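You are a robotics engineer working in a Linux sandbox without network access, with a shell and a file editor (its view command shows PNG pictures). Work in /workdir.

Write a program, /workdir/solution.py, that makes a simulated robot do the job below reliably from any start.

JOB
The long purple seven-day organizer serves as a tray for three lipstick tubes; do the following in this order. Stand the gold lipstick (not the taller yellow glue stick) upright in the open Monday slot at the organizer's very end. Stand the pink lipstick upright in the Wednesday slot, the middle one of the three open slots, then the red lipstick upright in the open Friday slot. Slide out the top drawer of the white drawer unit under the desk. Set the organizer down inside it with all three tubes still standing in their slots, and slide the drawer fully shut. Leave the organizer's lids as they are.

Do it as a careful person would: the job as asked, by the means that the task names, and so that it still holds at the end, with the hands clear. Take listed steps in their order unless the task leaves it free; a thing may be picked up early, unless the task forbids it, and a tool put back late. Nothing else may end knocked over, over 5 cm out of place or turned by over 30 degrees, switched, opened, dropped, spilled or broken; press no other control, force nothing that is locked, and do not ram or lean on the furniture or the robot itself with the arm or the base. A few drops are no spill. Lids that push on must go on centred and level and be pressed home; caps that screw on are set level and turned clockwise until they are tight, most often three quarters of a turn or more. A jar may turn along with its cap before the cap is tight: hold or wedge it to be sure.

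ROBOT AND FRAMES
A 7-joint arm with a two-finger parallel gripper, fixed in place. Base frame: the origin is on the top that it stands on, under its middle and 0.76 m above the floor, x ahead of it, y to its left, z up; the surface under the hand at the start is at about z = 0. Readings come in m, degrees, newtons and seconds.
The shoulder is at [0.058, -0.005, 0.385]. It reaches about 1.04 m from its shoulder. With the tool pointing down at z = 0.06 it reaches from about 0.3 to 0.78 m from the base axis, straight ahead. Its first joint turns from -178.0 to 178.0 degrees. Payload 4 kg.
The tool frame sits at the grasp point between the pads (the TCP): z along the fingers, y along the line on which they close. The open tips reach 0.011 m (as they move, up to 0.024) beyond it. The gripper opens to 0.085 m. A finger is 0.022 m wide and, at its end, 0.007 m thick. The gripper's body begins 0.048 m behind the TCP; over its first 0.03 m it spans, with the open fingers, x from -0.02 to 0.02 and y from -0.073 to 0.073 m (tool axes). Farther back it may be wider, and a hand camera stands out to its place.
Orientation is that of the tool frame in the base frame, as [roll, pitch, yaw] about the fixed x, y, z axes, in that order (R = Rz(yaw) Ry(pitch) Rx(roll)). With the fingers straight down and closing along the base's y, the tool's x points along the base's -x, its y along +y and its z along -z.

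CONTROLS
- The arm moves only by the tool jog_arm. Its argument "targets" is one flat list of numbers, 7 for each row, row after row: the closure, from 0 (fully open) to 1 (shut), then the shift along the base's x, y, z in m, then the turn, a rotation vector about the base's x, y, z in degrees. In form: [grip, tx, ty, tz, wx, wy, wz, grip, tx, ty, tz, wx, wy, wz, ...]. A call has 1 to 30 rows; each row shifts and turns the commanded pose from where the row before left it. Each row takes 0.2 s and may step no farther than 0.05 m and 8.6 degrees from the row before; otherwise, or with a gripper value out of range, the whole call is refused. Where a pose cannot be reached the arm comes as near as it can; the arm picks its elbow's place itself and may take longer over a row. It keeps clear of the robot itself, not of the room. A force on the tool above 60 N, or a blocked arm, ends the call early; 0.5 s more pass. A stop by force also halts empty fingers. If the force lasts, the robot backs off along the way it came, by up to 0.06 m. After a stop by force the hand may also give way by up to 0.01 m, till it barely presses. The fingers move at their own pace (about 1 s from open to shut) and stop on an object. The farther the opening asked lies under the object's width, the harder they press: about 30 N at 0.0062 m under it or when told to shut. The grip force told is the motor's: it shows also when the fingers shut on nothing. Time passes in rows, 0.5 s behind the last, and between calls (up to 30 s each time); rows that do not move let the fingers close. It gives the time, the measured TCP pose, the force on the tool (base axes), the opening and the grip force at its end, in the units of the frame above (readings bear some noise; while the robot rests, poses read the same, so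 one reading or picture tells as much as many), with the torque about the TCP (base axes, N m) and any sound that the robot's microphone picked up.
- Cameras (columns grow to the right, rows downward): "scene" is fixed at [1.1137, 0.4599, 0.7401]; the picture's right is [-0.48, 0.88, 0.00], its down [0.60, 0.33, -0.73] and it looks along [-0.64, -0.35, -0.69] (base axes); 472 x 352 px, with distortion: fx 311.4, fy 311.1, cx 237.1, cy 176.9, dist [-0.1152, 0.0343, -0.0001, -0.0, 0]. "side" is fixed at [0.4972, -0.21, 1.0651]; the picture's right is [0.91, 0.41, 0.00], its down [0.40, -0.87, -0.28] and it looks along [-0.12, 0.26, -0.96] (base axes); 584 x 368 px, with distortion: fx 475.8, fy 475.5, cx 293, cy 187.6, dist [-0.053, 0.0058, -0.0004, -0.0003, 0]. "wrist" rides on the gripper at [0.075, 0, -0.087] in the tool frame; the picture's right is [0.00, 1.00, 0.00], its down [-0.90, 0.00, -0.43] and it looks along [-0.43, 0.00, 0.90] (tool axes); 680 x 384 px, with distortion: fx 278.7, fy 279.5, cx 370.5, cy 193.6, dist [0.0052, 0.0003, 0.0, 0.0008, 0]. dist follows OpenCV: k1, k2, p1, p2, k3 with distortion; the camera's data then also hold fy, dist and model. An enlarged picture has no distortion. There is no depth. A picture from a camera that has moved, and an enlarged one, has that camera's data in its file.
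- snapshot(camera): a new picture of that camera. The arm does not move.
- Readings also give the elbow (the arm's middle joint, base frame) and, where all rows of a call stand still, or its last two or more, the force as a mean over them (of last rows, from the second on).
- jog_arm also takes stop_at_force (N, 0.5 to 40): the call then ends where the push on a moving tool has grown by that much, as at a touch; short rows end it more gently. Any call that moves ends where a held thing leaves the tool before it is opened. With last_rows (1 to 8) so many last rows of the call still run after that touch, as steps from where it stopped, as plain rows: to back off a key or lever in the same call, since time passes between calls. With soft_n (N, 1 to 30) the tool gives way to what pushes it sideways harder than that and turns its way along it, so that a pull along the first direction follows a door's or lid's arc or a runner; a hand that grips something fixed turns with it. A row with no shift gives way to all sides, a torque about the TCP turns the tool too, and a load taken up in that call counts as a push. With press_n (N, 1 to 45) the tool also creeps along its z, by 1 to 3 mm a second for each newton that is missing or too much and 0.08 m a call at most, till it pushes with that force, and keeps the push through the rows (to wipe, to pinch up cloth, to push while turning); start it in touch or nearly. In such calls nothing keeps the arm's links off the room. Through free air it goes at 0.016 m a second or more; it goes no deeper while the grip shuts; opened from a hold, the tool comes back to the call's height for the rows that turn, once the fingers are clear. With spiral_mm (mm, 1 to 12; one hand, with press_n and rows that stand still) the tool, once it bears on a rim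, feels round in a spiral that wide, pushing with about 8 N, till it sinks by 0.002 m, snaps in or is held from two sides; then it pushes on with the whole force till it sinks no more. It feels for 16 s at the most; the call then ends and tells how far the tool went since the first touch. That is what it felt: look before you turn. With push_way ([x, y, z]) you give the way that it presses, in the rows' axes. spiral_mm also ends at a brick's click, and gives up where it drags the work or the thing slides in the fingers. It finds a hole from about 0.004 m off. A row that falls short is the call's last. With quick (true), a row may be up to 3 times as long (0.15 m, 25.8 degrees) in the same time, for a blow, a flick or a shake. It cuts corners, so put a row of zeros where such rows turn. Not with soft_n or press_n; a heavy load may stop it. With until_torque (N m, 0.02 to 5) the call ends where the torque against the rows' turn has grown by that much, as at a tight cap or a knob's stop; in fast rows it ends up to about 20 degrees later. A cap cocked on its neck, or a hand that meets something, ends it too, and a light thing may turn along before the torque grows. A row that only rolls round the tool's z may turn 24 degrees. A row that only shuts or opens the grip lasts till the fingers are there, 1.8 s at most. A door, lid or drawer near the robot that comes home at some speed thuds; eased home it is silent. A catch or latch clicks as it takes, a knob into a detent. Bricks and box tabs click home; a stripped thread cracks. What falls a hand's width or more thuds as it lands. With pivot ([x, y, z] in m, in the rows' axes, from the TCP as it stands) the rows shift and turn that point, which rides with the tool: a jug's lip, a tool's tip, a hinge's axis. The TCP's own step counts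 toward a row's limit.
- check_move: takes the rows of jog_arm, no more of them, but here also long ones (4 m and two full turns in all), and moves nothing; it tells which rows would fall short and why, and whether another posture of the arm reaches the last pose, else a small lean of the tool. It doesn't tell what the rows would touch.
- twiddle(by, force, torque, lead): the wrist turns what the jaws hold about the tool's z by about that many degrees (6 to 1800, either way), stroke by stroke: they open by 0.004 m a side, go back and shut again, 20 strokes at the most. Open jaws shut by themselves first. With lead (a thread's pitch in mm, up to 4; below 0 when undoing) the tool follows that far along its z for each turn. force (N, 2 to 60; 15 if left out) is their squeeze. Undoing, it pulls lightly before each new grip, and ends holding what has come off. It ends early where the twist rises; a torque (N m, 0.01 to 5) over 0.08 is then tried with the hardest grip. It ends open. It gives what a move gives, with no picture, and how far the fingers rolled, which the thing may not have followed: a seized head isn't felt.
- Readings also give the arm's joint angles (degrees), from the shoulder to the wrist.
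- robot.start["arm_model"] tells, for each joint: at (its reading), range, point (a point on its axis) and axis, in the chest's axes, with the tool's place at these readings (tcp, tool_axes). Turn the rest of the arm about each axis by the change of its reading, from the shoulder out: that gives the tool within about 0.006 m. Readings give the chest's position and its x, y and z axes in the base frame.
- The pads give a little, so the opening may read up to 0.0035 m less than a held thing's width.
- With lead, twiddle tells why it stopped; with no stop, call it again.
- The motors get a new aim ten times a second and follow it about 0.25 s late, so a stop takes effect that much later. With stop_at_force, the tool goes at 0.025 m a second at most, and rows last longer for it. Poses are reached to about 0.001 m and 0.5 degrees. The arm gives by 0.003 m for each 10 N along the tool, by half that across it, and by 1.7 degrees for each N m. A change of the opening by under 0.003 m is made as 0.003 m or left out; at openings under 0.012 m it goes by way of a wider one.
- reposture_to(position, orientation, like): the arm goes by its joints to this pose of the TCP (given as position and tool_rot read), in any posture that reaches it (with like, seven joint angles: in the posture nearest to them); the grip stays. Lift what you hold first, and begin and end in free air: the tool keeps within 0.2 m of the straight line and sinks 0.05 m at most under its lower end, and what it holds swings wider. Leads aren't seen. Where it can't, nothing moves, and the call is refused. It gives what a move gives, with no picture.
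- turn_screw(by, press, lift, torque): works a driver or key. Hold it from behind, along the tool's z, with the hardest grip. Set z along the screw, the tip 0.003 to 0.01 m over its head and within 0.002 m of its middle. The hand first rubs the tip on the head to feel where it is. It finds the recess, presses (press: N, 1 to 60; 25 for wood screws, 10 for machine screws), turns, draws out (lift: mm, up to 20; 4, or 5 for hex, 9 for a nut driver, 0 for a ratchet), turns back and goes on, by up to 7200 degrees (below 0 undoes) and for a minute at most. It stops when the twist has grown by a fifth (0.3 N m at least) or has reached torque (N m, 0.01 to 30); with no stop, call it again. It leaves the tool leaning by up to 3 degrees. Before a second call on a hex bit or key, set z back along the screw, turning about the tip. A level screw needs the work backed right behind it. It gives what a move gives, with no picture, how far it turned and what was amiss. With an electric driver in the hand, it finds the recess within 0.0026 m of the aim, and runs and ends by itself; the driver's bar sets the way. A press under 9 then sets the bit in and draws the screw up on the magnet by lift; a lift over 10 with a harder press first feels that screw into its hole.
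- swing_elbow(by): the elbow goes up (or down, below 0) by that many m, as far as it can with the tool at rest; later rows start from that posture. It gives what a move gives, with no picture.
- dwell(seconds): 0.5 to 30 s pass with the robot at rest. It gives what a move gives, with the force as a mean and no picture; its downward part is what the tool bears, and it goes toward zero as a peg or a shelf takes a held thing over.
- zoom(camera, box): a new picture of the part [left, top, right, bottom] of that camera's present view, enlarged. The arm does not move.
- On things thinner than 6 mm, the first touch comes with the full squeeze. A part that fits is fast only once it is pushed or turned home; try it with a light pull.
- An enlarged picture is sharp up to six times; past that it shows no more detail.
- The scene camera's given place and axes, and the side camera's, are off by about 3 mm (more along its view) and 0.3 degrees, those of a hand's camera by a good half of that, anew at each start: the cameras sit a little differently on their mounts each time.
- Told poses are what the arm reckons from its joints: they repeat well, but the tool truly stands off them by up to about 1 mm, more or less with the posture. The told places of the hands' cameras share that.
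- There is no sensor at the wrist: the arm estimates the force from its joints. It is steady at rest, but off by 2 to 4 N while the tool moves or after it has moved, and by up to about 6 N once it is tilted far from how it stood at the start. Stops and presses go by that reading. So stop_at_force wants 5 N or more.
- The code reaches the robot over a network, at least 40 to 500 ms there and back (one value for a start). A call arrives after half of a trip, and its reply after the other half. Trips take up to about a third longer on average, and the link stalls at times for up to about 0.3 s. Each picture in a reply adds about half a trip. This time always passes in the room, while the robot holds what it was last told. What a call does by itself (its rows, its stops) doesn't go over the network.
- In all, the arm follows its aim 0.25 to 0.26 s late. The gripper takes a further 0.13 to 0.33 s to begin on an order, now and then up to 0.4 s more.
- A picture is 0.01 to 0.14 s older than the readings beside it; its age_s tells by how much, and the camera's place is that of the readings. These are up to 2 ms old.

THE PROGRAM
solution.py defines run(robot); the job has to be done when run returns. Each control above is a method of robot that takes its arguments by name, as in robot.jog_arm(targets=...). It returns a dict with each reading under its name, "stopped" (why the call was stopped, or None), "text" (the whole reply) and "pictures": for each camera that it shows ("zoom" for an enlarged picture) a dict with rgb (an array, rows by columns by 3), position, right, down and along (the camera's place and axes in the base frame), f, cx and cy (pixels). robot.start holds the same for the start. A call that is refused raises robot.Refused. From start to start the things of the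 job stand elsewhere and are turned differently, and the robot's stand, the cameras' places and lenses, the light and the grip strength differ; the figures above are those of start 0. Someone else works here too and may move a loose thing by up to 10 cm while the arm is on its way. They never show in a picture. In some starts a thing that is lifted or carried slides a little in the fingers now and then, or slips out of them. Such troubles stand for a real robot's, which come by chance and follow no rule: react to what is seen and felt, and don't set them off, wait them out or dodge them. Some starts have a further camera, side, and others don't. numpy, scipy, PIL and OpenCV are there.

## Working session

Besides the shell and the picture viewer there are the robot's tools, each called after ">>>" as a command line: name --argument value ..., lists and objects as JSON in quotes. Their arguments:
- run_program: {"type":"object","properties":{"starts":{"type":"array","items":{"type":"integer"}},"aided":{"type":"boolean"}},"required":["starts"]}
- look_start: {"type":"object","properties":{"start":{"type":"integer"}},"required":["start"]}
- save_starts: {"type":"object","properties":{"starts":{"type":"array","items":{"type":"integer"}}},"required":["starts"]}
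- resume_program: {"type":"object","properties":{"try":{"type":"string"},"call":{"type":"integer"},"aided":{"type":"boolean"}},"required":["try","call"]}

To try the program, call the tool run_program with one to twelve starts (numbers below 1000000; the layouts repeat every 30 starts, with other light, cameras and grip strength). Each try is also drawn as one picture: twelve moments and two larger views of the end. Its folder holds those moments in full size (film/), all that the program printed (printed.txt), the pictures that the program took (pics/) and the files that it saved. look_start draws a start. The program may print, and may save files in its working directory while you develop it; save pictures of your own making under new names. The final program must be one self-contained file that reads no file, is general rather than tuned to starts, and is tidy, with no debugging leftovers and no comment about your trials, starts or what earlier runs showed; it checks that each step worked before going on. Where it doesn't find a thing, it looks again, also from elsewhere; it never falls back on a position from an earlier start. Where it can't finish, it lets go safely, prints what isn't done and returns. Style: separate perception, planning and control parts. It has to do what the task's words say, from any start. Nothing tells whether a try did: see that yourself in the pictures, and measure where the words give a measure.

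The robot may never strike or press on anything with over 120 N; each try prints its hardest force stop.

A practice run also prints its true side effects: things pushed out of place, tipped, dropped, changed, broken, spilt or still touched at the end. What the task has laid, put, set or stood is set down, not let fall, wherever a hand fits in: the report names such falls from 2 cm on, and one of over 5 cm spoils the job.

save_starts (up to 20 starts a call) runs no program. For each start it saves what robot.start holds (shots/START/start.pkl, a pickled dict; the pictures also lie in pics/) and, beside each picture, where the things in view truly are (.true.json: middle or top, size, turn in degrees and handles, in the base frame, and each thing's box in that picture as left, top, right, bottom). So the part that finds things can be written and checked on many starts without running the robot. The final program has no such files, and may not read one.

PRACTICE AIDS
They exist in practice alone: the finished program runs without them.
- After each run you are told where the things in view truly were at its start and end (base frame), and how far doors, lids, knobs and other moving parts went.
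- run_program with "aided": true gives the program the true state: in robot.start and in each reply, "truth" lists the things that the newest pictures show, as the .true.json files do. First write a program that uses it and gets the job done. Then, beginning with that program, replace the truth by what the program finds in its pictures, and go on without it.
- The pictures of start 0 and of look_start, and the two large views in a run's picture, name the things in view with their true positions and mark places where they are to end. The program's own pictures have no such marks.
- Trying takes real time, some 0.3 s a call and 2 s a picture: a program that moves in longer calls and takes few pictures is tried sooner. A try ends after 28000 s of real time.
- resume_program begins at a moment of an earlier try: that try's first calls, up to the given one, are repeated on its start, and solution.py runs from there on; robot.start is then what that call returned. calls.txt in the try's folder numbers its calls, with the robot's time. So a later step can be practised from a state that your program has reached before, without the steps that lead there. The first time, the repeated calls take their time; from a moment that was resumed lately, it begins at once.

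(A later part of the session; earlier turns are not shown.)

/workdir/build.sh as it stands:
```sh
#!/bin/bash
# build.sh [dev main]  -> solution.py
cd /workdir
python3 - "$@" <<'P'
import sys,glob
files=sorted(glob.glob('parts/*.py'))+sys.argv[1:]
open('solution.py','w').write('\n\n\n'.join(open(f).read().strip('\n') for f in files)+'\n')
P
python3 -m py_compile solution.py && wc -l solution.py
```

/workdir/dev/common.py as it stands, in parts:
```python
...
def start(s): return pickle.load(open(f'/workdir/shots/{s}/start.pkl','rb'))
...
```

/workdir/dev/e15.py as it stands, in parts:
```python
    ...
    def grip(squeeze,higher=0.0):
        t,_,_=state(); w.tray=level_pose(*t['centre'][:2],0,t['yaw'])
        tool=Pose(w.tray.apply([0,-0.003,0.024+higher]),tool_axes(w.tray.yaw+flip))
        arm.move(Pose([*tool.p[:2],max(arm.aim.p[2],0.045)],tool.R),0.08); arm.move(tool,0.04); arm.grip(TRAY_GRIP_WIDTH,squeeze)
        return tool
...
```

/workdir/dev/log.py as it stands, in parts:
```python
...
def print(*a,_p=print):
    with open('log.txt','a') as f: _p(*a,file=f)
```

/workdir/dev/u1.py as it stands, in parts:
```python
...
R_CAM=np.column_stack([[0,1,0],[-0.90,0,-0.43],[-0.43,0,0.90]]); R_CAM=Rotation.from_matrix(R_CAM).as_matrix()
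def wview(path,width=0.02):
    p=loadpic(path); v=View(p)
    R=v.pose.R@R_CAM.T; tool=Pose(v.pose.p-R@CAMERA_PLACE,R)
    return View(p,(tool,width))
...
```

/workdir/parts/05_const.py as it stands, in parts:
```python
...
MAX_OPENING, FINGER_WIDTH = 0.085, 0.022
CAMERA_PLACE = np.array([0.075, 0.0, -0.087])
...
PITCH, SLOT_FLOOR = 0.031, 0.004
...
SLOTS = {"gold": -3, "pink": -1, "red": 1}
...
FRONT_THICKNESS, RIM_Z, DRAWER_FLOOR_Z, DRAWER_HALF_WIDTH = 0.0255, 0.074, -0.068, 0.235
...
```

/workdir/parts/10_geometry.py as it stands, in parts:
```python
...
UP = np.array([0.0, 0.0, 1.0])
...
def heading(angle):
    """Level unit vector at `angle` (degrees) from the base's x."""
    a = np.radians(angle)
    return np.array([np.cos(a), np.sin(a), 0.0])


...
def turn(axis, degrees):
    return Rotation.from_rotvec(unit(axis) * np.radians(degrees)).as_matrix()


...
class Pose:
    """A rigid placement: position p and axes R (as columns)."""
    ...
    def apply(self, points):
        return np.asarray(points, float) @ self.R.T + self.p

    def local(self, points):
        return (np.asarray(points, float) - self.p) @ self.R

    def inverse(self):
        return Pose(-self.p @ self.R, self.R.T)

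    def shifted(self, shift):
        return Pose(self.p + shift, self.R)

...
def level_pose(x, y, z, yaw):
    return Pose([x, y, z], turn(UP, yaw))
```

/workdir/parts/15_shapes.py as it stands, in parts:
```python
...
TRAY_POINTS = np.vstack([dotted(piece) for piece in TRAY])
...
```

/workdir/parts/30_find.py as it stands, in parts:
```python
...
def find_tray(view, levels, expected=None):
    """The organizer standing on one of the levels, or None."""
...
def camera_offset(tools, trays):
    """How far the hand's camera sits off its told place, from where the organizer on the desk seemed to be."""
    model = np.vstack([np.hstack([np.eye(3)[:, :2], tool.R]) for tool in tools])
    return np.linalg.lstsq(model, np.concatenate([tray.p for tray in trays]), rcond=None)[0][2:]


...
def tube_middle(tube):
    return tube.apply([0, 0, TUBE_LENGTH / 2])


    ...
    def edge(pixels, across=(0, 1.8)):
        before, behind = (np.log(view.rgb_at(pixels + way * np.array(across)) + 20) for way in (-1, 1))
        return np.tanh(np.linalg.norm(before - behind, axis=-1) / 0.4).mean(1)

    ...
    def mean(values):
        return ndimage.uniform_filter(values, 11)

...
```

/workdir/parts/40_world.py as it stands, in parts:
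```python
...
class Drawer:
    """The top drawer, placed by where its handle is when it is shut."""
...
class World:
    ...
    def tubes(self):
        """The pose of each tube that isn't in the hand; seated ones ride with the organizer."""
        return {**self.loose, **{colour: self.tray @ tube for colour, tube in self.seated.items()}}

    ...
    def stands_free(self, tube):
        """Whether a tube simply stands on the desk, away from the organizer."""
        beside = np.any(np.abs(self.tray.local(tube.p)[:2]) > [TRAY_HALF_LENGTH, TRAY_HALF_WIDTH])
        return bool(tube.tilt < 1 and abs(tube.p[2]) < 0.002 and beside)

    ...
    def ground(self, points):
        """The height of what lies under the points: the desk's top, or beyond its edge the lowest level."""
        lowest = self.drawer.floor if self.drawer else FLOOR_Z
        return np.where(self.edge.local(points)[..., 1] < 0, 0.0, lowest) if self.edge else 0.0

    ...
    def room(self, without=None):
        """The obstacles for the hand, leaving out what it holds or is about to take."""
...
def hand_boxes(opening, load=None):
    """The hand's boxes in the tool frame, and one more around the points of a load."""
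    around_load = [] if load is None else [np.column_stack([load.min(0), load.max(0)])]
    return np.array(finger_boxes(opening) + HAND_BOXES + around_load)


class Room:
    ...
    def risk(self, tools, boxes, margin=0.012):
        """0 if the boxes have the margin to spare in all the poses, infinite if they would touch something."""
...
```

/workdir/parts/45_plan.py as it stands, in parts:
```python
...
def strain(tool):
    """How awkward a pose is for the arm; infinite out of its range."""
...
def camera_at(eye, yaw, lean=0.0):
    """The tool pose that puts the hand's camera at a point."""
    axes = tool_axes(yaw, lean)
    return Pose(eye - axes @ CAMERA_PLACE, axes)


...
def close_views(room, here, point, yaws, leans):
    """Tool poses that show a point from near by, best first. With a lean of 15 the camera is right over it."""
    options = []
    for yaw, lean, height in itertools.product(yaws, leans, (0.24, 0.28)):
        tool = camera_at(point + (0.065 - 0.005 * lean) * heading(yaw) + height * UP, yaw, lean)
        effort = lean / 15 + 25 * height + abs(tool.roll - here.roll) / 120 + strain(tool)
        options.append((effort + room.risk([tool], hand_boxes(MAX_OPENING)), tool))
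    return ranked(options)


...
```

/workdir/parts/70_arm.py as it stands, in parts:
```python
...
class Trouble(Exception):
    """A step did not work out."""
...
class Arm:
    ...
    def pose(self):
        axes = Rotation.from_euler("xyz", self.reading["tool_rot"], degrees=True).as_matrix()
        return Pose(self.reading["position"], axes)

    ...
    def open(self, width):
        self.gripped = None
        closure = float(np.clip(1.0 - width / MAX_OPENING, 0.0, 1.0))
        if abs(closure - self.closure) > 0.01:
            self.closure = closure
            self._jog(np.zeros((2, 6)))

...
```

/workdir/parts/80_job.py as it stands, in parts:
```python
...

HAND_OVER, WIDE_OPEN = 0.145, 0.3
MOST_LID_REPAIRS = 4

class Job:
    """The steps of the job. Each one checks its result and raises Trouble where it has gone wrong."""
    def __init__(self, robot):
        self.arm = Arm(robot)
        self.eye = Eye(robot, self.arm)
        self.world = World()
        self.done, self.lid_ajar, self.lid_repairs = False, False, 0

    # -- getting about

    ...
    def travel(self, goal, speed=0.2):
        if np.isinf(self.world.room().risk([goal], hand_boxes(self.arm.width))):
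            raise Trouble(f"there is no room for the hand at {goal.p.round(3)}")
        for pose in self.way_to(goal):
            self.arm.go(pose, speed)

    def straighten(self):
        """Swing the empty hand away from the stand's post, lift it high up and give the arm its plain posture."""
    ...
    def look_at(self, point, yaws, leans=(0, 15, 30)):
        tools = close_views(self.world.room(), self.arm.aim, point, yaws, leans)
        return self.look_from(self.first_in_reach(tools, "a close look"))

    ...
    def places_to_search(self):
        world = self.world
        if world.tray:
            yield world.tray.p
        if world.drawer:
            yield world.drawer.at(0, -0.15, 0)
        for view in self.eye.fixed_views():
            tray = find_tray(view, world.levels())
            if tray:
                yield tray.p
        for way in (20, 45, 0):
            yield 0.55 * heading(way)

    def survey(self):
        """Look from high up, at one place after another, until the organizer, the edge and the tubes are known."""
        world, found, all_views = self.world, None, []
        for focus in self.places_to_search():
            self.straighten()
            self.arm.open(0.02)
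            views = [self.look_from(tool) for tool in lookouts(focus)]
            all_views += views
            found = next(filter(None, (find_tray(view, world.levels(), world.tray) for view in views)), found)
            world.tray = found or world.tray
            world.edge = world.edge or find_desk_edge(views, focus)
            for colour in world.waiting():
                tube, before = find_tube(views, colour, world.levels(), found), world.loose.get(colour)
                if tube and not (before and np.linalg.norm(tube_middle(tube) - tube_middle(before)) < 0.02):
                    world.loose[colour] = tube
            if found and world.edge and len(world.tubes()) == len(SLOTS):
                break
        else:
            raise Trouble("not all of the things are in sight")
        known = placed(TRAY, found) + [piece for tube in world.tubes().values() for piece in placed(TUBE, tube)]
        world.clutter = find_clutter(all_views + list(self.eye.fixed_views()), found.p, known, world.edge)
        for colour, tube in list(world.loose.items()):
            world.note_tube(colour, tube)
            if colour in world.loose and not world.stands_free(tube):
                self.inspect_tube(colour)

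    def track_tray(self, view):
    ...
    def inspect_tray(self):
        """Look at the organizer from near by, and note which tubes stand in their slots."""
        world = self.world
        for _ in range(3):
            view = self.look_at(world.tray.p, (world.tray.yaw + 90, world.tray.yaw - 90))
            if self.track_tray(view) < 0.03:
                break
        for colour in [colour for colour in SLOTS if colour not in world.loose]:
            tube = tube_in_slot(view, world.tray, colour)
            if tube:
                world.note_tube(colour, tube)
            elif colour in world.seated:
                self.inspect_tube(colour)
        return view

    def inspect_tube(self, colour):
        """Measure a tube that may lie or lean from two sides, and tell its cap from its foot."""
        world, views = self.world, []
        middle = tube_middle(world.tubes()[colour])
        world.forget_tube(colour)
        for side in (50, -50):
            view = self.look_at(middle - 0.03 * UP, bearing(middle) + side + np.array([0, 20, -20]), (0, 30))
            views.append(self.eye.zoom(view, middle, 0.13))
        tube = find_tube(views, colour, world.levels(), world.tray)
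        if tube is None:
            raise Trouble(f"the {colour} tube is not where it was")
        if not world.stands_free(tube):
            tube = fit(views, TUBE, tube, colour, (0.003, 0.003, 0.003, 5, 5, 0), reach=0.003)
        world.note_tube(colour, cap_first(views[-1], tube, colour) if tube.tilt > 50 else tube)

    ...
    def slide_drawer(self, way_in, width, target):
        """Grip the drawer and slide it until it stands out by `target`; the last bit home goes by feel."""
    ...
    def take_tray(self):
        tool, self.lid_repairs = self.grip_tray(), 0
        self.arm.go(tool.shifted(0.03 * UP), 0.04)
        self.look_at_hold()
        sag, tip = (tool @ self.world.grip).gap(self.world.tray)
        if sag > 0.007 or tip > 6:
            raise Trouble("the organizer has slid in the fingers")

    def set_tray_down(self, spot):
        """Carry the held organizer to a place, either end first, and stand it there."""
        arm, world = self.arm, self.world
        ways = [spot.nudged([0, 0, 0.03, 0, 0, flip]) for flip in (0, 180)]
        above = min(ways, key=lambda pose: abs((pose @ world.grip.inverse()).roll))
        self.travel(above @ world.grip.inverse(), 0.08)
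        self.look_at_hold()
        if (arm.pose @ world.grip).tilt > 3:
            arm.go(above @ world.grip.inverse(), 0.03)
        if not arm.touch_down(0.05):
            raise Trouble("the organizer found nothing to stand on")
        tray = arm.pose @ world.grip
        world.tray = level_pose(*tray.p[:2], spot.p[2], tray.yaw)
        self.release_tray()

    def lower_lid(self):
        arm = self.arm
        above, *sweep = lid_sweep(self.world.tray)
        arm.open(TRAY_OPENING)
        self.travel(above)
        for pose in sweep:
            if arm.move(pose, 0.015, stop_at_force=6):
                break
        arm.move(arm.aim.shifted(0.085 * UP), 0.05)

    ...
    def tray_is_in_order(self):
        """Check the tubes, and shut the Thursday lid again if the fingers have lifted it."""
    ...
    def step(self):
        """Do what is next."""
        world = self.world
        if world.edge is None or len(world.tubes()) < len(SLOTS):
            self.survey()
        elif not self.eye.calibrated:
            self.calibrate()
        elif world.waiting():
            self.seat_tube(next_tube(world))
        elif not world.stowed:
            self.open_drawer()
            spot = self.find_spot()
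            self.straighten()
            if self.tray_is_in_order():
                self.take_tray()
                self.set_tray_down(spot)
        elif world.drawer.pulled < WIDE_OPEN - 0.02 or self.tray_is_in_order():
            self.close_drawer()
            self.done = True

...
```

View /workdir/runs/055_start906/film.png

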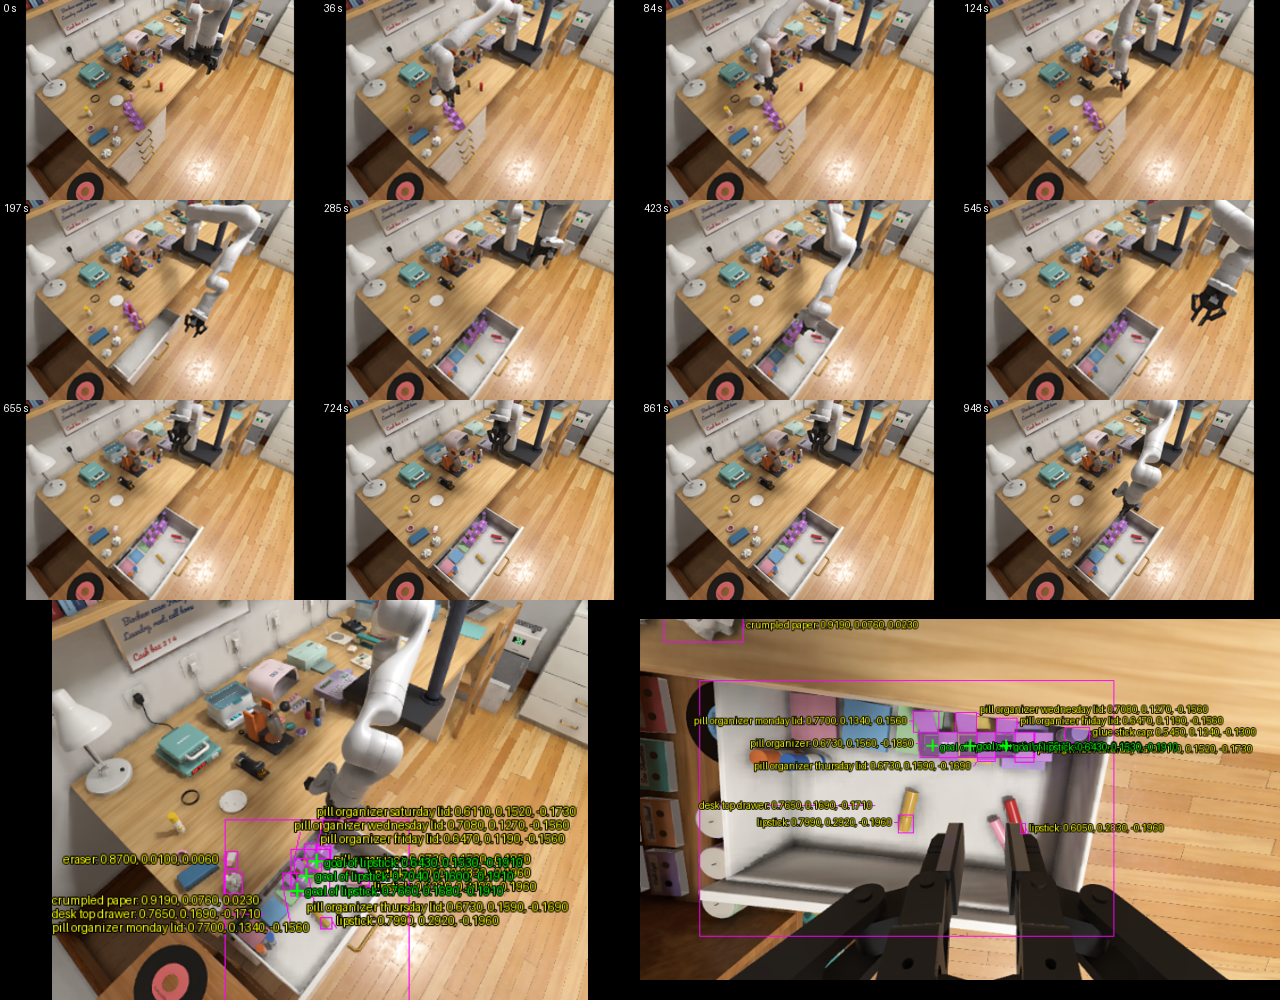

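```bash
cd /workdir && for r in 057 058 059; do echo "=========== $r"; awk '/^def run\(robot\)/{n++} n>=2' runs/${r}_start906/solution.py | cut -c1-220 | head -30; echo ...; tail -n +5 runs/${r}_start906/printed.txt | cut -c1-160; head -3 runs/${r}_start906/calls.txt | tr '\n' ';'; tail -12 runs/${r}_start906/calls.txt | tr '\n' ';'; done; ls runs | sed 's/_start/:/' | awk -F: '$1>=59 && $1<=66' | tr '\n' ' '
```

```text
=========== 057
def run(robot):
    job=Job(robot); w=job.world; arm=job.arm
    def state():
        T=robot.snapshot(camera='wrist').get('truth',[])
        t=[t for t in T if t['name']=='pill organizer']; l=[t['now'] for t in T if 'thursday' in t['name']]
        return (t or [None])[0],l,T
    def show(n):
        t,l,T=state(); r=arm.reading
        caps=[arm.pose.local(x['centre']).round(3).tolist() for x in T if x['name']=='lipstick cap']
        print(n,r['gripper_width'],r['finger_force'],l,t and (arm.pose.local(t['centre']).round(4).tolist(),t['tilt']),caps)
    t,_,_=state()
    if VERBOSE: print(t)
    tray=level_pose(*t['centre'][:2],0,t['yaw'])
    flip=min((0,180),key=lambda f:abs(wrap(tray.yaw+f-arm.pose.yaw)))
    tool=Pose(tray.apply([0,-0.003,HEIGHT+0.023*abs(np.sin(np.radians(ROLL)))]),turn(tray.R[:,0],-ROLL)@tool_axes(tray.yaw+flip,LEAN))
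    arm.closure=1-TRAY_OPENING/MAX_OPENING
    arm.go(tool.shifted(0.085*UP),0.05); arm.go(tool,0.025,stop_at_force=8); arm.grip(TRAY_GRIP_WIDTH,SQUEEZE); show('grip')
    arm.go(tool.shifted(0.03*UP),0.04); show('lift'); p0=arm.aim; last=arm.pose.local(state()[0]['centre'])
    for k in range(LEGS):
        arm.move(p0.shifted(np.array([-0.09,0.04,0])*((k+1)%2)),0.08)
        t,l,T=state(); now=arm.pose.local(t['centre'])
        if np.linalg.norm(now-last)>0.0017 or k==LEGS-1: show(f'leg {k}')
        last=now
        if arm.width<0.042: return
...
1 0.1 s snapshot;2 1.1 s jog_arm;3 2.2 s jog_arm;158 247.6 s snapshot;159 247.8 s snapshot;160 248.9 s jog_arm;161 253.6 s jog_arm;162 255.4 s jog_arm;163 255.5 s snapshot;164 257.4 s jog_arm;165 257.5 s snapshot;166 257.7 s snapshot;167 260.3 s jog_arm;168 260.4 s snapshot;169 260.6 s snapshot;=========== 058
def run(robot):
    job=Job(robot); w=job.world; arm=job.arm
    def state():
        T=robot.snapshot(camera='wrist').get('truth',[])
        t=[t for t in T if t['name']=='pill organizer']; l=[t['now'] for t in T if 'thursday' in t['name']]
        return (t or [None])[0],l,T
    def show(n):
        t,l,T=state(); r=arm.reading
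        caps=[arm.pose.local(x['centre']).round(3).tolist() for x in T if x['name']=='lipstick cap']
        print(n,r['gripper_width'],r['finger_force'],l,t and (arm.pose.local(t['centre']).round(4).tolist(),t['tilt']),caps)
    t,_,_=state()
    if VERBOSE: print(t)
    tray=level_pose(*t['centre'][:2],0,t['yaw'])
    flip=min((0,180),key=lambda f:abs(wrap(tray.yaw+f-arm.pose.yaw)))
    tool=Pose(tray.apply([0,-0.003,HEIGHT+0.023*abs(np.sin(np.radians(ROLL)))]),turn(tray.R[:,0],-ROLL)@tool_axes(tray.yaw+flip,LEAN))
    arm.closure=1-TRAY_OPENING/MAX_OPENING
    arm.go(tool.shifted(0.085*UP),0.05); arm.go(tool,0.025,stop_at_force=8); arm.grip(TRAY_GRIP_WIDTH,SQUEEZE); show('grip')
    arm.go(tool.shifted(0.03*UP),0.04); show('lift'); p0=arm.aim; last=arm.pose.local(state()[0]['centre'])
    for k in range(LEGS):
        arm.move(p0.shifted(np.array([-0.09,0.04,0])*((k+1)%2)),0.08)
        t,l,T=state(); now=arm.pose.local(t['centre'])
        if np.linalg.norm(now-last)>0.0017 or k==LEGS-1: show(f'leg {k}')
        last=now
        if arm.width<0.042: return
...
1 0.1 s snapshot;2 1.1 s jog_arm;3 2.2 s jog_arm;177 271.2 s snapshot;178 273.7 s jog_arm;179 273.8 s snapshot;180 276.3 s jog_arm;181 276.4 s snapshot;182 279.1 s jog_arm;183 279.2 s snapshot;184 281.7 s jog_arm;185 281.8 s snapshot;186 284.3 s jog_arm;187 284.4 s snapshot;188 284.6 s snapshot;=========== 059
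def run(robot):
    job=Job(robot); w=job.world; arm=job.arm
    def state():
        T=robot.snapshot(camera='wrist').get('truth',[])
        t=[t for t in T if t['name']=='pill organizer']; l=[t['now'] for t in T if 'thursday' in t['name']]
        return (t or [None])[0],l,T
    def show(n):
        t,l,T=state(); r=arm.reading
        caps=[arm.pose.local(x['centre']).round(3).tolist() for x in T if x['name']=='lipstick cap']
        print(n,r['gripper_width'],r['finger_force'],l,t and (arm.pose.local(t['centre']).round(4).tolist(),t['tilt']),caps[:2])
    t,_,_=state()
    if VERBOSE: print(t)
    tray=level_pose(*t['centre'][:2],0,t['yaw'])
    flip=min((0,180),key=lambda f:abs(wrap(tray.yaw+f-arm.pose.yaw)))
    tool=Pose(tray.apply([0,-0.003,HEIGHT+0.023*abs(np.sin(np.radians(ROLL)))]),turn(tray.R[:,0],-ROLL)@tool_axes(tray.yaw+flip,LEAN))
    arm.closure=1-TRAY_OPENING/MAX_OPENING
    arm.go(tool.shifted(0.085*UP),0.05); arm.go(tool,0.025,stop_at_force=8); arm.grip(TRAY_GRIP_WIDTH,SQUEEZE); show('grip')
    arm.go(tool.shifted(0.03*UP),0.04); show('lift'); p0=arm.aim; last=arm.pose.local(state()[0]['centre'])
    for k in range(LEGS):
        arm.move(p0.shifted(np.array([-0.09,0.04,0])*((k+1)%2)),0.08)
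        t,l,T=state(); now=arm.pose.local(t['centre'])
        if np.linalg.norm(now-last)>0.0012 or k in (0,LEGS-1): show(f'leg {k}')
        last=now
        if arm.width<0.042: return
...
leg 2 0.0455 17.8 [-0.0] ([0.0004, 0.0031, 0.0128], 0) [[-0.031, 0.005, -0.033], [0.032, 0.004, -0.033]]
leg 11 0.0455 17.5 [4.6] ([0.0005, 0.0021, 0.0167], 2) [[-0.028, 0.004, -0.03], [0.033, 0.003, -0.027]]
leg 12 0.0455 17.1 [5.8] ([0.0002, 0.003, 0.0175], 3) [[-0.028, 0.005, -0.029], [0.034, 0.004, -0.026]]
leg 14 0.0455 17.0 [5.7] ([0.0003, 0.0028, 0.0178], 3) [[-0.029, 0.005, -0.029], [0.034, 0.005, -0.026]]
leg 21 0.0455 16.9 [5.7] ([-0.0, 0.003, 0.0175], 3) [[-0.029, 0.005, -0.029], [0.034, 0.005, -0.026]]
leg 22 0.0455 17.0 [5.7] ([-0.0003, 0.0021, 0.0183], 3) [[-0.029, 0.005, -0.029], [0.034, 0.005, -0.026]]
leg 23 0.0455 17.0 [5.7] ([-0.0001, 0.0028, 0.0175], 3) [[-0.029, 0.005, -0.029], [0.034, 0.004, -0.026]]
1 0.1 s snapshot;2 1.1 s jog_arm;3 2.2 s jog_arm;212 314.5 s snapshot;213 317.0 s jog_arm;214 317.1 s snapshot;215 319.6 s jog_arm;216 319.8 s snapshot;217 319.9 s snapshot;218 323.2 s jog_arm;219 323.3 s snapshot;220 323.5 s snapshot;221 326.2 s jog_arm;222 326.3 s snapshot;223 326.5 s snapshot;059:906 060:906 061:906 062:906 063:1501 063:1503 063:1504 063:1505 063:1507 063:1509 063:1510 063:1511 063:1513 063:1514 063:1516 063:1518 064:1514 065:1514 066:1514 
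```

```bash
cd /workdir && for r in 050 051 053 057 058 059 060 061 062; do echo "=========== $r calls $(wc -l < runs/${r}_start906/calls.txt)"; grep -hE "^(HEIGHT|SQUEEZE|VERBOSE|LEGS|ROLL|LEAN)" runs/${r}_start906/solution.py | cut -c1-200; case $r in 06*|050|051|053) cut -c1-150 runs/${r}_start906/printed.txt | head -14;; esac; done; diff <(sed -n '/def grip_tray/,/def lower_lid/p;/^def tray_grips/,/^def lid_sweep/p' runs/055_start906/solution.py) <(sed -n '/def grip_tray/,/def lower_lid/p;/^def tray_grips/,/^def lid_sweep/p' solution.py)
```

```text
=========== 050 calls 237
[ 0.00100282 -0.00223156  0.20578268]
start [0.0024 0.0087 0.1535] [1.2, -0.8, 0.2] 0.0655   ([5.2], [([0.665, 0.269, -0.196], 0)])
rise 0.005912127988415741
  leg [0.001  0.0151 0.0864] [1.6, -0.7, 0.8] 0.0396   ([5.2], [([0.665, 0.269, -0.196], 0)])
  leg [0.0009 0.011  0.0726] [0.1, -0.9, 0.5] 0.0396   ([5.2], [([0.665, 0.269, -0.196], 0)])
  leg [0.0005 0.0111 0.048 ] [0.3, -1.0, 3.9] 0.0396   ([4.9], [([0.665, 0.269, -0.196], 0)])
  leg [-0.0064  0.0124  0.0427] [0.2, -0.8, 1.2] 0.0511 STOP  ([4.9], [([0.671, 0.27, -0.196], 0)])
press 15 [-0.0064  0.0124  0.0427] [0.2, -0.8, 1.2] 0.0511 STOP  ([4.8], [([0.671, 0.269, -0.196], 0)])
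up [-0.006   0.0127  0.1264] [0.8, -0.4, -0.5] 0.04   ([5.2], [([0.671, 0.269, -0.196], 0)])
rise 0.006132026913250279
  leg [0.0003 0.0148 0.0874] [-0.9, -0.4, -0.5] 0.04   ([5.2], [([0.671, 0.269, -0.196], 0)])
  leg [-0.0002  0.011   0.0732] [-0.1, 0.7, 2.2] 0.04   ([5.2], [([0.671, 0.269, -0.196], 0)])
  leg [-0.0004  0.0109  0.0476] [0.1, 0.7, 2.2] 0.04   ([5.1], [([0.671, 0.269, -0.196], 0)])
  leg [-0.0058  0.0072  0.0431] [0.1, 4.0, 14.6] 0.0425   ([3.9], [([0.677, 0.262, -0.197], 0)])
=========== 051 calls 243
[ 0.00054472 -0.00201008  0.20578335]
start [0.0019 0.0096 0.1533] [1.2, -1.3, 0.6] 0.0655   ([5.2], [([0.665, 0.269, -0.196], 0)])
rise 0.006058691750103104
gripped [-0.0003 -0.0017  0.0325] [0.3, -1.0, 0.9] 0.0461   ([5.0], [([0.665, 0.269, -0.196], 0)])
17.8
  leg 0 [-0.0005 -0.0018  0.0324] [-0.6, -1.9, 7.4] 0.0461   ([4.9], [([0.665, 0.269, -0.196], 0)])
  leg 1 [-0.0005 -0.0019  0.0323] [0.0, -2.0, 13.6] 0.0461   ([4.8], [([0.665, 0.269, -0.197], 0)])
  leg 2 [-0.0002 -0.002   0.0318] [-1.1, -1.6, 18.8] 0.0455   ([4.3], [([0.665, 0.269, -0.197], 0)])
  leg 3 [-0.0005 -0.0021  0.0297] [-0.2, -1.8, 21.0] 0.0461   ([3.9], [([0.666, 0.269, -0.197], 0)])
  leg 4 [-0.0003 -0.0018  0.0257] [2.3, -0.5, 20.7] 0.0455   ([3.9], [([0.666, 0.269, -0.197], 0)])
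  leg 5 [ 0.0003 -0.0018  0.0221] [3.7, 1.3, 22.1] 0.0455   ([3.8], [([0.665, 0.269, -0.197], 0)])
eased [ 0.0008 -0.0018  0.0219] [0.0, -0.4, 2.4] 0.0455   ([4.1], [([0.665, 0.269, -0.196], 0)])
open [ 0.0009 -0.0015  0.0219] [0.4, 0.0, 1.3] 0.0661   ([5.2], [([0.665, 0.268, -0.196], 0)])
up [ 0.0007 -0.0018  0.1066] [0.9, -0.9, -0.8] 0.0661   ([5.2], [([0.665, 0.268, -0.196], 0)])
=========== 053 calls 242
[ 0.0009446  -0.00204083  0.20571008]
start [-0.0042  0.0132  0.1519] [1.8, 0.7, -0.5] 0.0655   ([5.2], [([0.665, 0.269, -0.196], 0)])
inspect_tray [0.0017 0.0089 0.1529] [1.3, -0.1, -0.6] 0.0655   ([5.2], [([0.665, 0.269, -0.196], 0)])
  angle 0.0 rise 0.0051 {'gold': <<run_path>.Pose object at 0x7f280410b770>, 'pink': <<run_path>.Pose object at 0x7f280410bc50>, 'red': <<run_path>.Po
latch_lid [-0.0012 -0.0028  0.1258] [-0.1, 0.2, 0.0] 0.0661   ([0.0], [([0.667, 0.269, -0.196], 0)])
inspect_tray [0.0013 0.0086 0.1514] [1.7, -0.5, 0.1] 0.0661   ([0.0], [([0.667, 0.269, -0.196], 0)])
  angle 0.0 rise 0.0001 {'gold': <<run_path>.Pose object at 0x7f280410b4d0>, 'pink': <<run_path>.Pose object at 0x7f280410bdd0>, 'red': <<run_path>.Po
True False 1
    [-0.0009 -0.0021  0.0346] [-0.2, -0.2, 2.1]
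    [-0.0008 -0.0021  0.0345] [-1.0, -0.9, 8.3]
    [-0.0008 -0.0021  0.0345] [-1.1, -0.4, 11.3]
    [-0.0008 -0.0022  0.0345] [-1.7, -1.6, 14.0]
    [-0.0009 -0.0022  0.0344] [-2.1, -1.3, 17.6]
    [-0.001  -0.0023  0.0344] [-3.9, -1.8, 22.5]
=========== 057 calls 169
VERBOSE,HEIGHT,ROLL,LEAN,SQUEEZE,LEGS=True,0.024,0,0,0.012,10
=========== 058 calls 188
VERBOSE,HEIGHT,ROLL,LEAN,SQUEEZE,LEGS=False,0.024,0,0,0.002,10
=========== 059 calls 223
VERBOSE,HEIGHT,ROLL,LEAN,SQUEEZE,LEGS=False,0.024,0,0,0.003,24
=========== 060 calls 189
VERBOSE,HEIGHT,ROLL,LEAN,SQUEEZE,LEGS,WAITS=False,0.024,0,0,0.012,4,6
grip 0.0461 31.1 [-0.0] ([0.0004, 0.0027, 0.0148], 0) [[-0.031, 0.004, -0.031], [0.032, 0.004, -0.031]]
lift 0.0461 31.1 [-0.0] ([0.0006, 0.0023, 0.0146], 0) [[-0.03, 0.005, -0.03], [0.032, 0.003, -0.03]]
still 0 0.0461 30.4 [-0.0] ([0.0007, 0.0023, 0.0143], 0) [[-0.031, 0.005, -0.031], [0.033, 0.003, -0.031]]
still 1 0.0461 30.6 [-0.0] ([0.0007, 0.0023, 0.0143], 0) [[-0.031, 0.005, -0.031], [0.033, 0.003, -0.031]]
still 2 0.0461 30.4 [-0.0] ([0.0007, 0.0023, 0.0143], 0) [[-0.031, 0.005, -0.031], [0.033, 0.003, -0.031]]
still 3 0.0461 30.6 [-0.0] ([0.0007, 0.0023, 0.0143], 0) [[-0.031, 0.005, -0.031], [0.033, 0.003, -0.031]]
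still 4 0.0461 30.7 [-0.0] ([0.0007, 0.0023, 0.0143], 0) [[-0.031, 0.005, -0.031], [0.033, 0.003, -0.031]]
still 5 0.0461 30.9 [-0.0] ([0.0007, 0.0023, 0.0143], 0) [[-0.031, 0.005, -0.031], [0.033, 0.003, -0.031]]
leg 0 0.0461 30.8 [-0.0] ([-0.0001, 0.003, 0.0143], 0) [[-0.031, 0.006, -0.031], [0.032, 0.004, -0.031]]
leg 1 0.0461 31.0 [-0.0] ([0.0009, 0.0031, 0.0149], 0) [[-0.031, 0.005, -0.031], [0.032, 0.004, -0.031]]
leg 3 0.0461 30.5 [-0.0] ([0.0005, 0.0026, 0.0144], 0) [[-0.03, 0.005, -0.031], [0.032, 0.004, -0.032]]
=========== 061 calls 379
cycle 0 18.0 N leg 0: sag 1 tilt 2 lid 0.7 
cycle 0 18.0 N leg 1: sag 29 tilt 0 lid 24.8 LOST
   relatched to 0.0
cycle 3 17.9 N leg 3: sag 3 tilt 3 lid 1.8 
cycle 5 18.5 N leg 2: sag 8 tilt 2 lid 10.9 
   relatched to 0.0
cycle 6 18.1 N leg 0: sag 4 tilt 2 lid 4.7 
   relatched to 0.0
cycle 7 17.0 N leg 1: sag 30 tilt 0 lid 22.2 LOST
   relatched to 0.0
cycle 11 17.3 N leg 1: sag 2 tilt 3 lid 2.1 
cycle 14 17.5 N leg 1: sag 32 tilt 0 lid -0.0 LOST
upset
{0.003: 15}
=========== 062 calls 425
Trouble: there is no clear way to a close look
Trouble: there is no clear way to the gold tube
Trouble: there is no clear way to the gold tube
Trouble: there is no clear way to the gold tube
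Trouble: there is no clear way to the gold tube
Trouble: there is no clear way to the gold tube
Trouble: there is no clear way to the gold tube
Trouble: there is no clear way to the gold tube
Trouble: there is no clear way to the gold tube
Trouble: there is no clear way to the gold tube
Trouble: there is no clear way to the gold tube
Not done: standing the gold tube in its slot, standing the pink tube in its slot, standing the red tube in its slot, shutting the drawer on it.
```

```bash
cd /workdir && python3 - <<'E'
def sub(f,old,new):
    s=open(f).read(); assert s.count(old)==1,(f,old,s.count(old)); open(f,'w').write(s.replace(old,new))
J='parts/80_job.py'; P='parts/45_plan.py'; W='parts/40_world.py'
sub(J,"HAND_OVER, WIDE_OPEN = 0.145, 0.3\n","HAND_OVER, WIDE_OPEN, WIDEST_OPEN = 0.145, 0.3, 0.42\n")
sub(J,"""        self.done, self.lid_ajar, self.lid_repairs = False, False, 0
""","""        self.done, self.lid_ajar, self.lid_repairs = False, False, 0
        self.carried_from = None
""")
sub(J,"""            if colour in world.loose and not world.stands_free(tube):
                self.inspect_tube(colour)
""","""            if colour in world.loose and not world.stands_free(tube):
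                self.inspect_tube(colour, tube)
""")
sub(J,"""        world = self.world
        for _ in range(3):
            view = self.look_at(world.tray.p, (world.tray.yaw + 90, world.tray.yaw - 90))
""","""        world, doubtful = self.world, {}
        for _ in range(3):
            view = self.look_at(world.tray.p, (world.tray.yaw + 90, world.tray.yaw - 90))
""")
sub(J,"""            elif colour in world.seated:
                self.inspect_tube(colour)
        return view

    def inspect_tube(self, colour):
""","""            elif colour in world.seated:
                doubtful[colour] = world.tray @ world.seated.pop(colour)
        for colour, tube in doubtful.items():
            self.inspect_tube(colour, tube)
        return view

    def inspect_tube(self, colour, expected):
""")
sub(J,"""        world, views = self.world, []
        middle = tube_middle(world.tubes()[colour])
""","""        world, middle, views = self.world, tube_middle(expected), []
""")
sub(J,"""        self.travel(above @ world.grip.inverse(), 0.08)
""","""        self.travel(above @ world.grip.inverse(), 0.08)
        self.carried_from = None
""")
sub(J,"""    def lower_lid(self):
""","""    def fetch_tray(self):
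        \"\"\"Bring the organizer back to the desk after a fall, first drawing it out from under the desk's edge.\"\"\"
        world, drawer = self.world, self.world.drawer
        before = drawer.pulled
        clearance = world.edge.local(world.tray.apply(TRAY_POINTS))[:, 1].min()
        if clearance < 0.045:
            self.slide_drawer(rim_grip, FRONT_THICKNESS, min(before + 0.06 - clearance, WIDEST_OPEN))
            world.tray = world.tray.shifted((drawer.pulled - before) * drawer.out)
            world.loose.clear()
        self.straighten()
        self.inspect_tray()
        self.take_tray()
        self.set_tray_down(self.carried_from)
        if drawer.pulled > WIDE_OPEN + 0.02:
            self.slide_drawer(rim_grip, FRONT_THICKNESS, WIDE_OPEN)

    def lower_lid(self):
""")
sub(J,"""        if world.edge is None or len(world.tubes()) < len(SLOTS):
            self.survey()
""","""        if self.carried_from and world.stowed:
            self.fetch_tray()
        elif world.edge is None or len(world.tubes()) < len(SLOTS):
            self.survey()
""")
sub(J,"""            if self.tray_is_in_order():
                self.take_tray()
""","""            if self.tray_is_in_order():
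                self.carried_from = world.tray
                self.take_tray()
""")
sub(P,"""    for yaw, lean, height in itertools.product(yaws, leans, (0.24, 0.28)):
        tool = camera_at(point + (0.065 - 0.005 * lean) * heading(yaw) + height * UP, yaw, lean)
        effort = lean / 15 + 25 * height + abs(tool.roll - here.roll) / 120 + strain(tool)
        options.append((effort + room.risk([tool], hand_boxes(MAX_OPENING)), tool))
""","""    for yaw, lean, height in itertools.product(yaws, leans, (0.24, 0.28, 0.34)):
        eye = point + (0.065 - 0.005 * lean) * heading(yaw) + height * UP
        tool, sight = camera_at(eye, yaw, lean), np.linspace(point, eye, 20)[4:]
        behind_desk = np.mean(sight[:, 2] < room.ground(sight))
        effort = lean / 15 + 25 * height + abs(tool.roll - here.roll) / 120 + strain(tool)
        options.append((effort + 20 * behind_desk + room.risk([tool], hand_boxes(MAX_OPENING)), tool))
""")
E
grep -n -A9 "^def drawer_travel" parts/30_find.py; cat dev/wrap.py; grep -n "inspect_tube(" parts/*.py
```

```text
330:def drawer_travel(view, shut):
331-    """How far the drawer stands out, judged by its handle, or None."""
332-    guesses = [shut.nudged([0, out, 0, 0, 0, 0]) for out in np.arange(0.0, 0.4, 0.004)]
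333-    handle = max(guesses, key=lambda pose: agreement(view, HANDLE, pose, "brass")[1])
334-    handle = fit([view], HANDLE, handle, "brass", (0.004, 0.006, 0, 0, 0, 0), reach=0.005)
335-    share, score = agreement(view, HANDLE, handle, "brass")
336-    return float(shut.local(handle.p)[1]) if share > 0.6 and score > 0.3 else None
337-
338-
339-def bareness(view, spot):
_run=run
def run(robot):
    import pickle,traceback,time,inspect,builtins
    shots=[]; L=open('log.txt','w'); st={'arm':None}
    def lg(*a): builtins.print(*a,file=L); L.flush()
    def pr(*a): lg('##',*a); builtins.print(*a)
    globals()['print']=pr
    def who(): return '<'.join([f.function for f in inspect.stack(0) if f.function in Job.__dict__ and f.function not in('step','travel','look_from')][:2])
    def fmt(x):
        if isinstance(x,Pose): return f"({(x.p*1e3).round(1).tolist()} y{x.yaw:.1f} t{x.tilt:.1f})"
        if isinstance(x,np.ndarray): return str(x.round(4).tolist()) if x.size<5 else f'n={len(x)}'
        if isinstance(x,float): return f'{x:.4f}'
        return str(x)
    def tr(r):
        T=r.get('truth')
        if not T: return ''
        return ' TRUE '+' '.join(f"{t['name'][:4]}{t['centre']}y{t['yaw']}t{t['tilt']}" for t in T if t['name'] in('lipstick','pill organizer'))+''.join(f" {t['name'][-12:]}={t['now']}" for t in T if 'thursday' in t['name'] or 'top drawer' in t['name'])
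    oi=Job.__init__
    def init(self,r): oi(self,r); st['job']=self
    Job.__init__=init
    oj=Arm._jog
    def jog(self,rows,**o):
        near=''
        try:
            w=st['job'].world
            if w.tray is not None and w.held!='tray':
                P=np.vstack([w.tray.apply(TRAY_POINTS)]+[t.apply(TUBE_POINTS) for t in w.tubes().values()]); q=self.aim; g=1; c=0
                for x in rows:
                    q=Pose(q.p+x[:3],Rotation.from_rotvec(np.radians(x[3:])).as_matrix()@q.R); B=hand_boxes(self.width)
                    g=min(g,Room._gaps(q,B,P).min(initial=1)); c=max(c,int((Room._gaps(q,B,w.clutter)<0.003).sum()))
                if g<0.012: near=f' NEAR{g*1e3:.0f}'
                if c>2: near+=f' CLUT{c}'
        except Exception as e: near=' ERR'+str(e)
        st['arm']=self; s=oj(self,rows,**o); r=self.reading
        known=('time','position','tool_rot','ft_force','wrist_torque','gripper_width','finger_force','joint angles','elbow','chest','joints allow','mean force','stops so far')
        lg(f"{r['time']:.0f}",who()+near.replace(' ','_'),len(rows),np.round(r['position'],4).tolist(),np.round(r['tool_rot']).astype(int).tolist(),'F',np.round(r['ft_force']).astype(int).tolist(),'w',r['gripper_width'],round(r['finger_force']),np.round(r['joint angles']).astype(int).tolist(),[l[:70] for l in r['text'].split('\n') if not l.startswith(known)] or '')
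        return s
    Arm._jog=jog
    orp=Arm.reposture
    def rp(self,g,j):
        ok=orp(self,g,j); r=self.reading; lg(f"{r['time']:.0f}",'REPOSTURE',ok,np.round(r['position'],3).tolist(),np.round(r['joint angles']).astype(int).tolist(),r['stopped']); return ok
    Arm.reposture=rp
    ofh=Eye._from_hand
    def fh(self,reply):
        v=ofh(self,reply); (p,)=reply['pictures'].values(); a=self.arm
        q={k:x for k,x in p.items() if k!='rgb'}; q['png']=cv2.imencode('.png',np.asarray(p['rgb']))[1]
        shots.append(dict(tag=who(),pic=q,truth=reply.get('truth',[]),p=a.pose.p,R=a.pose.R,width=a.width,off=self.offset.copy()))
        lg('  PIC',len(shots)-1,tr(reply)); return v
    Eye._from_hand=fh
    def spy(n):
        f=globals()[n]
        def g(*a,**k):
            t=time.time(); x=f(*a,**k); lg('   ',n,[b for b in a if isinstance(b,str)] or '',fmt(x),f'{time.time()-t:.1f}s'); return x
        globals()[n]=g
    for n in 'find_tray find_tube follow_tube held_tray held_tube tube_in_slot tube_clings cap_first lid_angle find_desk_edge find_top_handle drawer_travel bareness find_clutter camera_offset'.split(): spy(n)
    orr=Arm.reaches
    def reaches(self,*g):
        x=orr(self,*g)
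        if not x: lg('    unreachable',fmt(g[-1]))
        return x
    Arm.reaches=reaches
    try: _run(robot)
    except KeyError as e: pr(traceback.format_exc() if 'stop here' not in str(e) else 'STOPPED')
    except Exception: pr(traceback.format_exc())
    finally: pickle.dump(shots,open('shots.pkl','wb'))
parts/80_job.py:94:                self.inspect_tube(colour, tube)
parts/80_job.py:133:            self.inspect_tube(colour, tube)
parts/80_job.py:136:    def inspect_tube(self, colour, expected):
```

```bash
cd /workdir && sed -i 's/for out in np.arange(0.0, 0.4, 0.004)/for out in np.arange(0.0, 0.45, 0.004)/' parts/30_find.py && cat > dev/seedfall.py <<'E'
_oi=Job.__init__
def _init(self,r):
    _oi(self,r); w=self.world
    a=heading(SEED_YAW); o=heading(SEED_YAW+90)
    w.drawer=Drawer(Pose(SEED_X*a+0.1442*o-0.138*UP,turn(UP,SEED_YAW))); w.drawer.pulled=0.3
    w.edge=Pose(0.6*a+0.153*o,turn(UP,SEED_YAW))
    w.tray=level_pose(*SEED_TRAY); self.carried_from=w.tray
    w.seated={c:Pose([d*PITCH,0,SLOT_FLOOR]) for c,d in SLOTS.items()}
    self.eye.calibrated=True; self.eye.offset=np.array(SEED_OFF)*1e-3
    r.start['pictures']={'wrist':None,'scene':None,'side':None}
    _st=self.step
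    def first():
        self.step=_st
        raise Trouble('seeded loss')
    self.step=first
Job.__init__=_init
E
cat > dev/u5.py <<'E'
import sys; sys.path.insert(0,'/workdir/dev')
from u1 import *
fs=sorted(glob.glob('runs/071_start2421/pics/*_wrist.png'))[4:6]
V=[wview(f) for f in fs]; T=[find_tray(v,[0.0]) for v in V]
tools=[Pose(v.pose.p-(v.pose.R@R_CAM.T)@CAMERA_PLACE,v.pose.R@R_CAM.T) for v in V]
print('SEED_YAW,SEED_X,SEED_TRAY,SEED_OFF=45,0.665,(0.393,0.467,0,-168),',(camera_offset(tools,T)*1e3).round(1).tolist())
E
python3 dev/u5.py | tee /tmp/s2421.py; ./build.sh /tmp/s2421.py dev/seedfall.py dev/wrap.py; cat dev/lg.py
```

```text
SEED_YAW,SEED_X,SEED_TRAY,SEED_OFF=45,0.665,(0.393,0.467,0,-168), [24.2, -31.5, 3.4]
1926 solution.py
import sys,re,glob
f=glob.glob(f'/workdir/runs/{sys.argv[1]}*/log.txt')[0]; a,b=int(sys.argv[2]),int(sys.argv[3]); keep=sys.argv[4:] 
for i,l in enumerate(open(f),1):
    if a<=i<=b:
        l=l.rstrip()
        if keep and not any(k in l for k in keep): continue
        l=re.sub(r' (top drawer|thursday lid|k top drawer|hursday lid)=\S+','',l); l=l.replace(', ',',').replace('.0t','t').replace('0.','.')
        print(i,l[:230])
```

>>> resume_program --try "071_start2421" --call 165 --aided true

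```text
start 2421: the program ran to its end; ended at 662 s after 208 calls; force stops 0; side effects: lipstick tipped; lipstick tipped; gold lipstick tipped; pill week was dropped, not set down; pill organizer was let fall 17 cm into its place; picture: runs/072_start2421/film.png
truly, at the start (base frame, m): lipstick middle [0.311, 0.24, 0.033], turned 45.0 degrees; pill organizer Monday cell top [0.484, 0.487, 0.004], turned -168.0 degrees; lipstick middle [0.431, 0.346, 0.033], turned 45.0 degrees; pill organizer Wednesday cell top [0.424, 0.473, 0.004], turned -168.0 degrees; lipstick middle [0.233, 0.29, 0.033], turned 45.0 degrees; pill organizer Friday cell top [0.363, 0.46, 0.004], turned -168.0 degrees; desk top drawer middle [0.563, 0.378, -0.171], slid to 0.0 (shut 0.0, open 0.447); pill organizer middle [0.393, 0.467, 0.01], turned -168.0 degrees; pill organizer friday lid middle [0.37, 0.427, 0.039], turned to 125.0 degrees (shut 0.0, open 125.0); pill organizer sunday lid middle [0.302, 0.449, 0.022], turned to -0.0 degrees (shut 0.0, open 125.0); lipstick cap middle [0.233, 0.29, 0.052], turned 45.0 degrees; pill organizer saturday lid middle [0.332, 0.456, 0.022], turned to -0.0 degrees (shut 0.0, open 125.0); lipstick cap middle [0.431, 0.346, 0.052], turned 45.0 degrees; pill organizer wednesday lid middle [0.431, 0.44, 0.039], turned to 125.0 degrees (shut 0.0, open 125.0); pill organizer thursday lid middle [0.393, 0.47, 0.022], turned to -0.0 degrees (shut 0.0, open 125.0); lipstick cap middle [0.311, 0.24, 0.052], turned 45.0 degrees
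truly, at the end (base frame, m): lipstick middle [0.324, 0.712, -0.196], turned -133.0 degrees; pill organizer Monday cell top [0.322, 0.7, -0.181], turned -93.0 degrees; lipstick middle [0.213, 0.684, -0.196], turned -157.0 degrees; pill organizer Wednesday cell top [0.319, 0.638, -0.184], turned -93.0 degrees; lipstick middle [0.248, 0.583, -0.196], turned -134.0 degrees; pill organizer Friday cell top [0.316, 0.577, -0.187], turned -93.0 degrees; desk top drawer middle [0.35, 0.59, -0.171], slid to 0.3004 (shut 0.0, open 0.447); pill organizer middle [0.318, 0.607, -0.18], turned -93.0 degrees; desk pedestal drawer1 top [0.394, 0.546, -0.206], turned -135.0 degrees; lipstick cap middle [0.22, 0.667, -0.196], turned -157.0 degrees; pill organizer thursday lid middle [0.317, 0.606, -0.16], turned to 20.1 degrees (shut 0.0, open 125.0); pill organizer tuesday lid middle [0.318, 0.669, -0.165], turned to -0.0 degrees (shut 0.0, open 125.0); lipstick cap middle [0.261, 0.57, -0.196], turned -134.0 degrees; pill organizer monday lid middle [0.356, 0.697, -0.146], turned to 125.0 degrees (shut 0.0, open 125.0); pill organizer wednesday lid middle [0.353, 0.635, -0.149], turned to 125.0 degrees (shut 0.0, open 125.0); glue stick cap middle [0.227, 0.403, -0.13], turned -137.0 degrees
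truly, parts that move: desk top drawer slides from 0 (shut) to 447 (open) mm: 0 at the start, 0 to 300.4 on the way, 300.4 at the end; pill organizer friday lid turns from 0 (shut) to 125 (open) degrees: 125 at the start, 125 to 125 on the way, 125 at the end; pill organizer sunday lid turns from 0 (shut) to 125 (open) degrees: -0 at the start, -0 to -0 on the way, -0 at the end; pill organizer saturday lid turns from 0 (shut) to 125 (open) degrees: -0 at the start, -0 to -0 on the way, -0 at the end; pill organizer wednesday lid turns from 0 (shut) to 125 (open) degrees: 125 at the start, 125 to 125 on the way, 125 at the end; pill organizer thursday lid turns from 0 (shut) to 125 (open) degrees: -0 at the start, -0 to 20.1 on the way, 20.1 at the end; seal embosser lever turns from 0 (shut) to 7 (open) degrees: -0 at the start, -0 to -0 on the way, -0 at the end; badge press lever turns from 0 (shut) to 21 (open) degrees: -0 at the start, -0 to -0 on the way, -0 at the end
Trouble: seeded loss
Trouble: not all of the things are in sight
Trouble: the top drawer's handle is not in sight
Trouble: the top drawer's handle is not in sight
Trouble: the top drawer's handle is not in sight
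Trouble: the top drawer's handle is not in sight
Trouble: the hand did not get to [ 0.118  0.638 -0.066]: stopped in row 6: the force on the tool changed by as much as was asked; the commanded pose now lies on the row's line, as far along as the tool got
Trouble: the top drawer's handle is not in sight
Trouble: the hand did not get to [ 0.118  0.638 -0.066]: stopped in row 6: the force on the tool changed by as much as was asked; the commanded pose now lies on the row's line, as far along as the tool got
Trouble: the hand did not get to [ 0.118  0.638 -0.066]: stopped in row 6: the force on the tool changed by as much as was asked; the commanded pose now lies on the row's line, as far along as the tool got
Trouble: the top drawer's handle is not in sight
Not done: standing the gold tube in its slot, standing the pink tube in its slot, standing the red tube in its slot, shutting the drawer on it.
```

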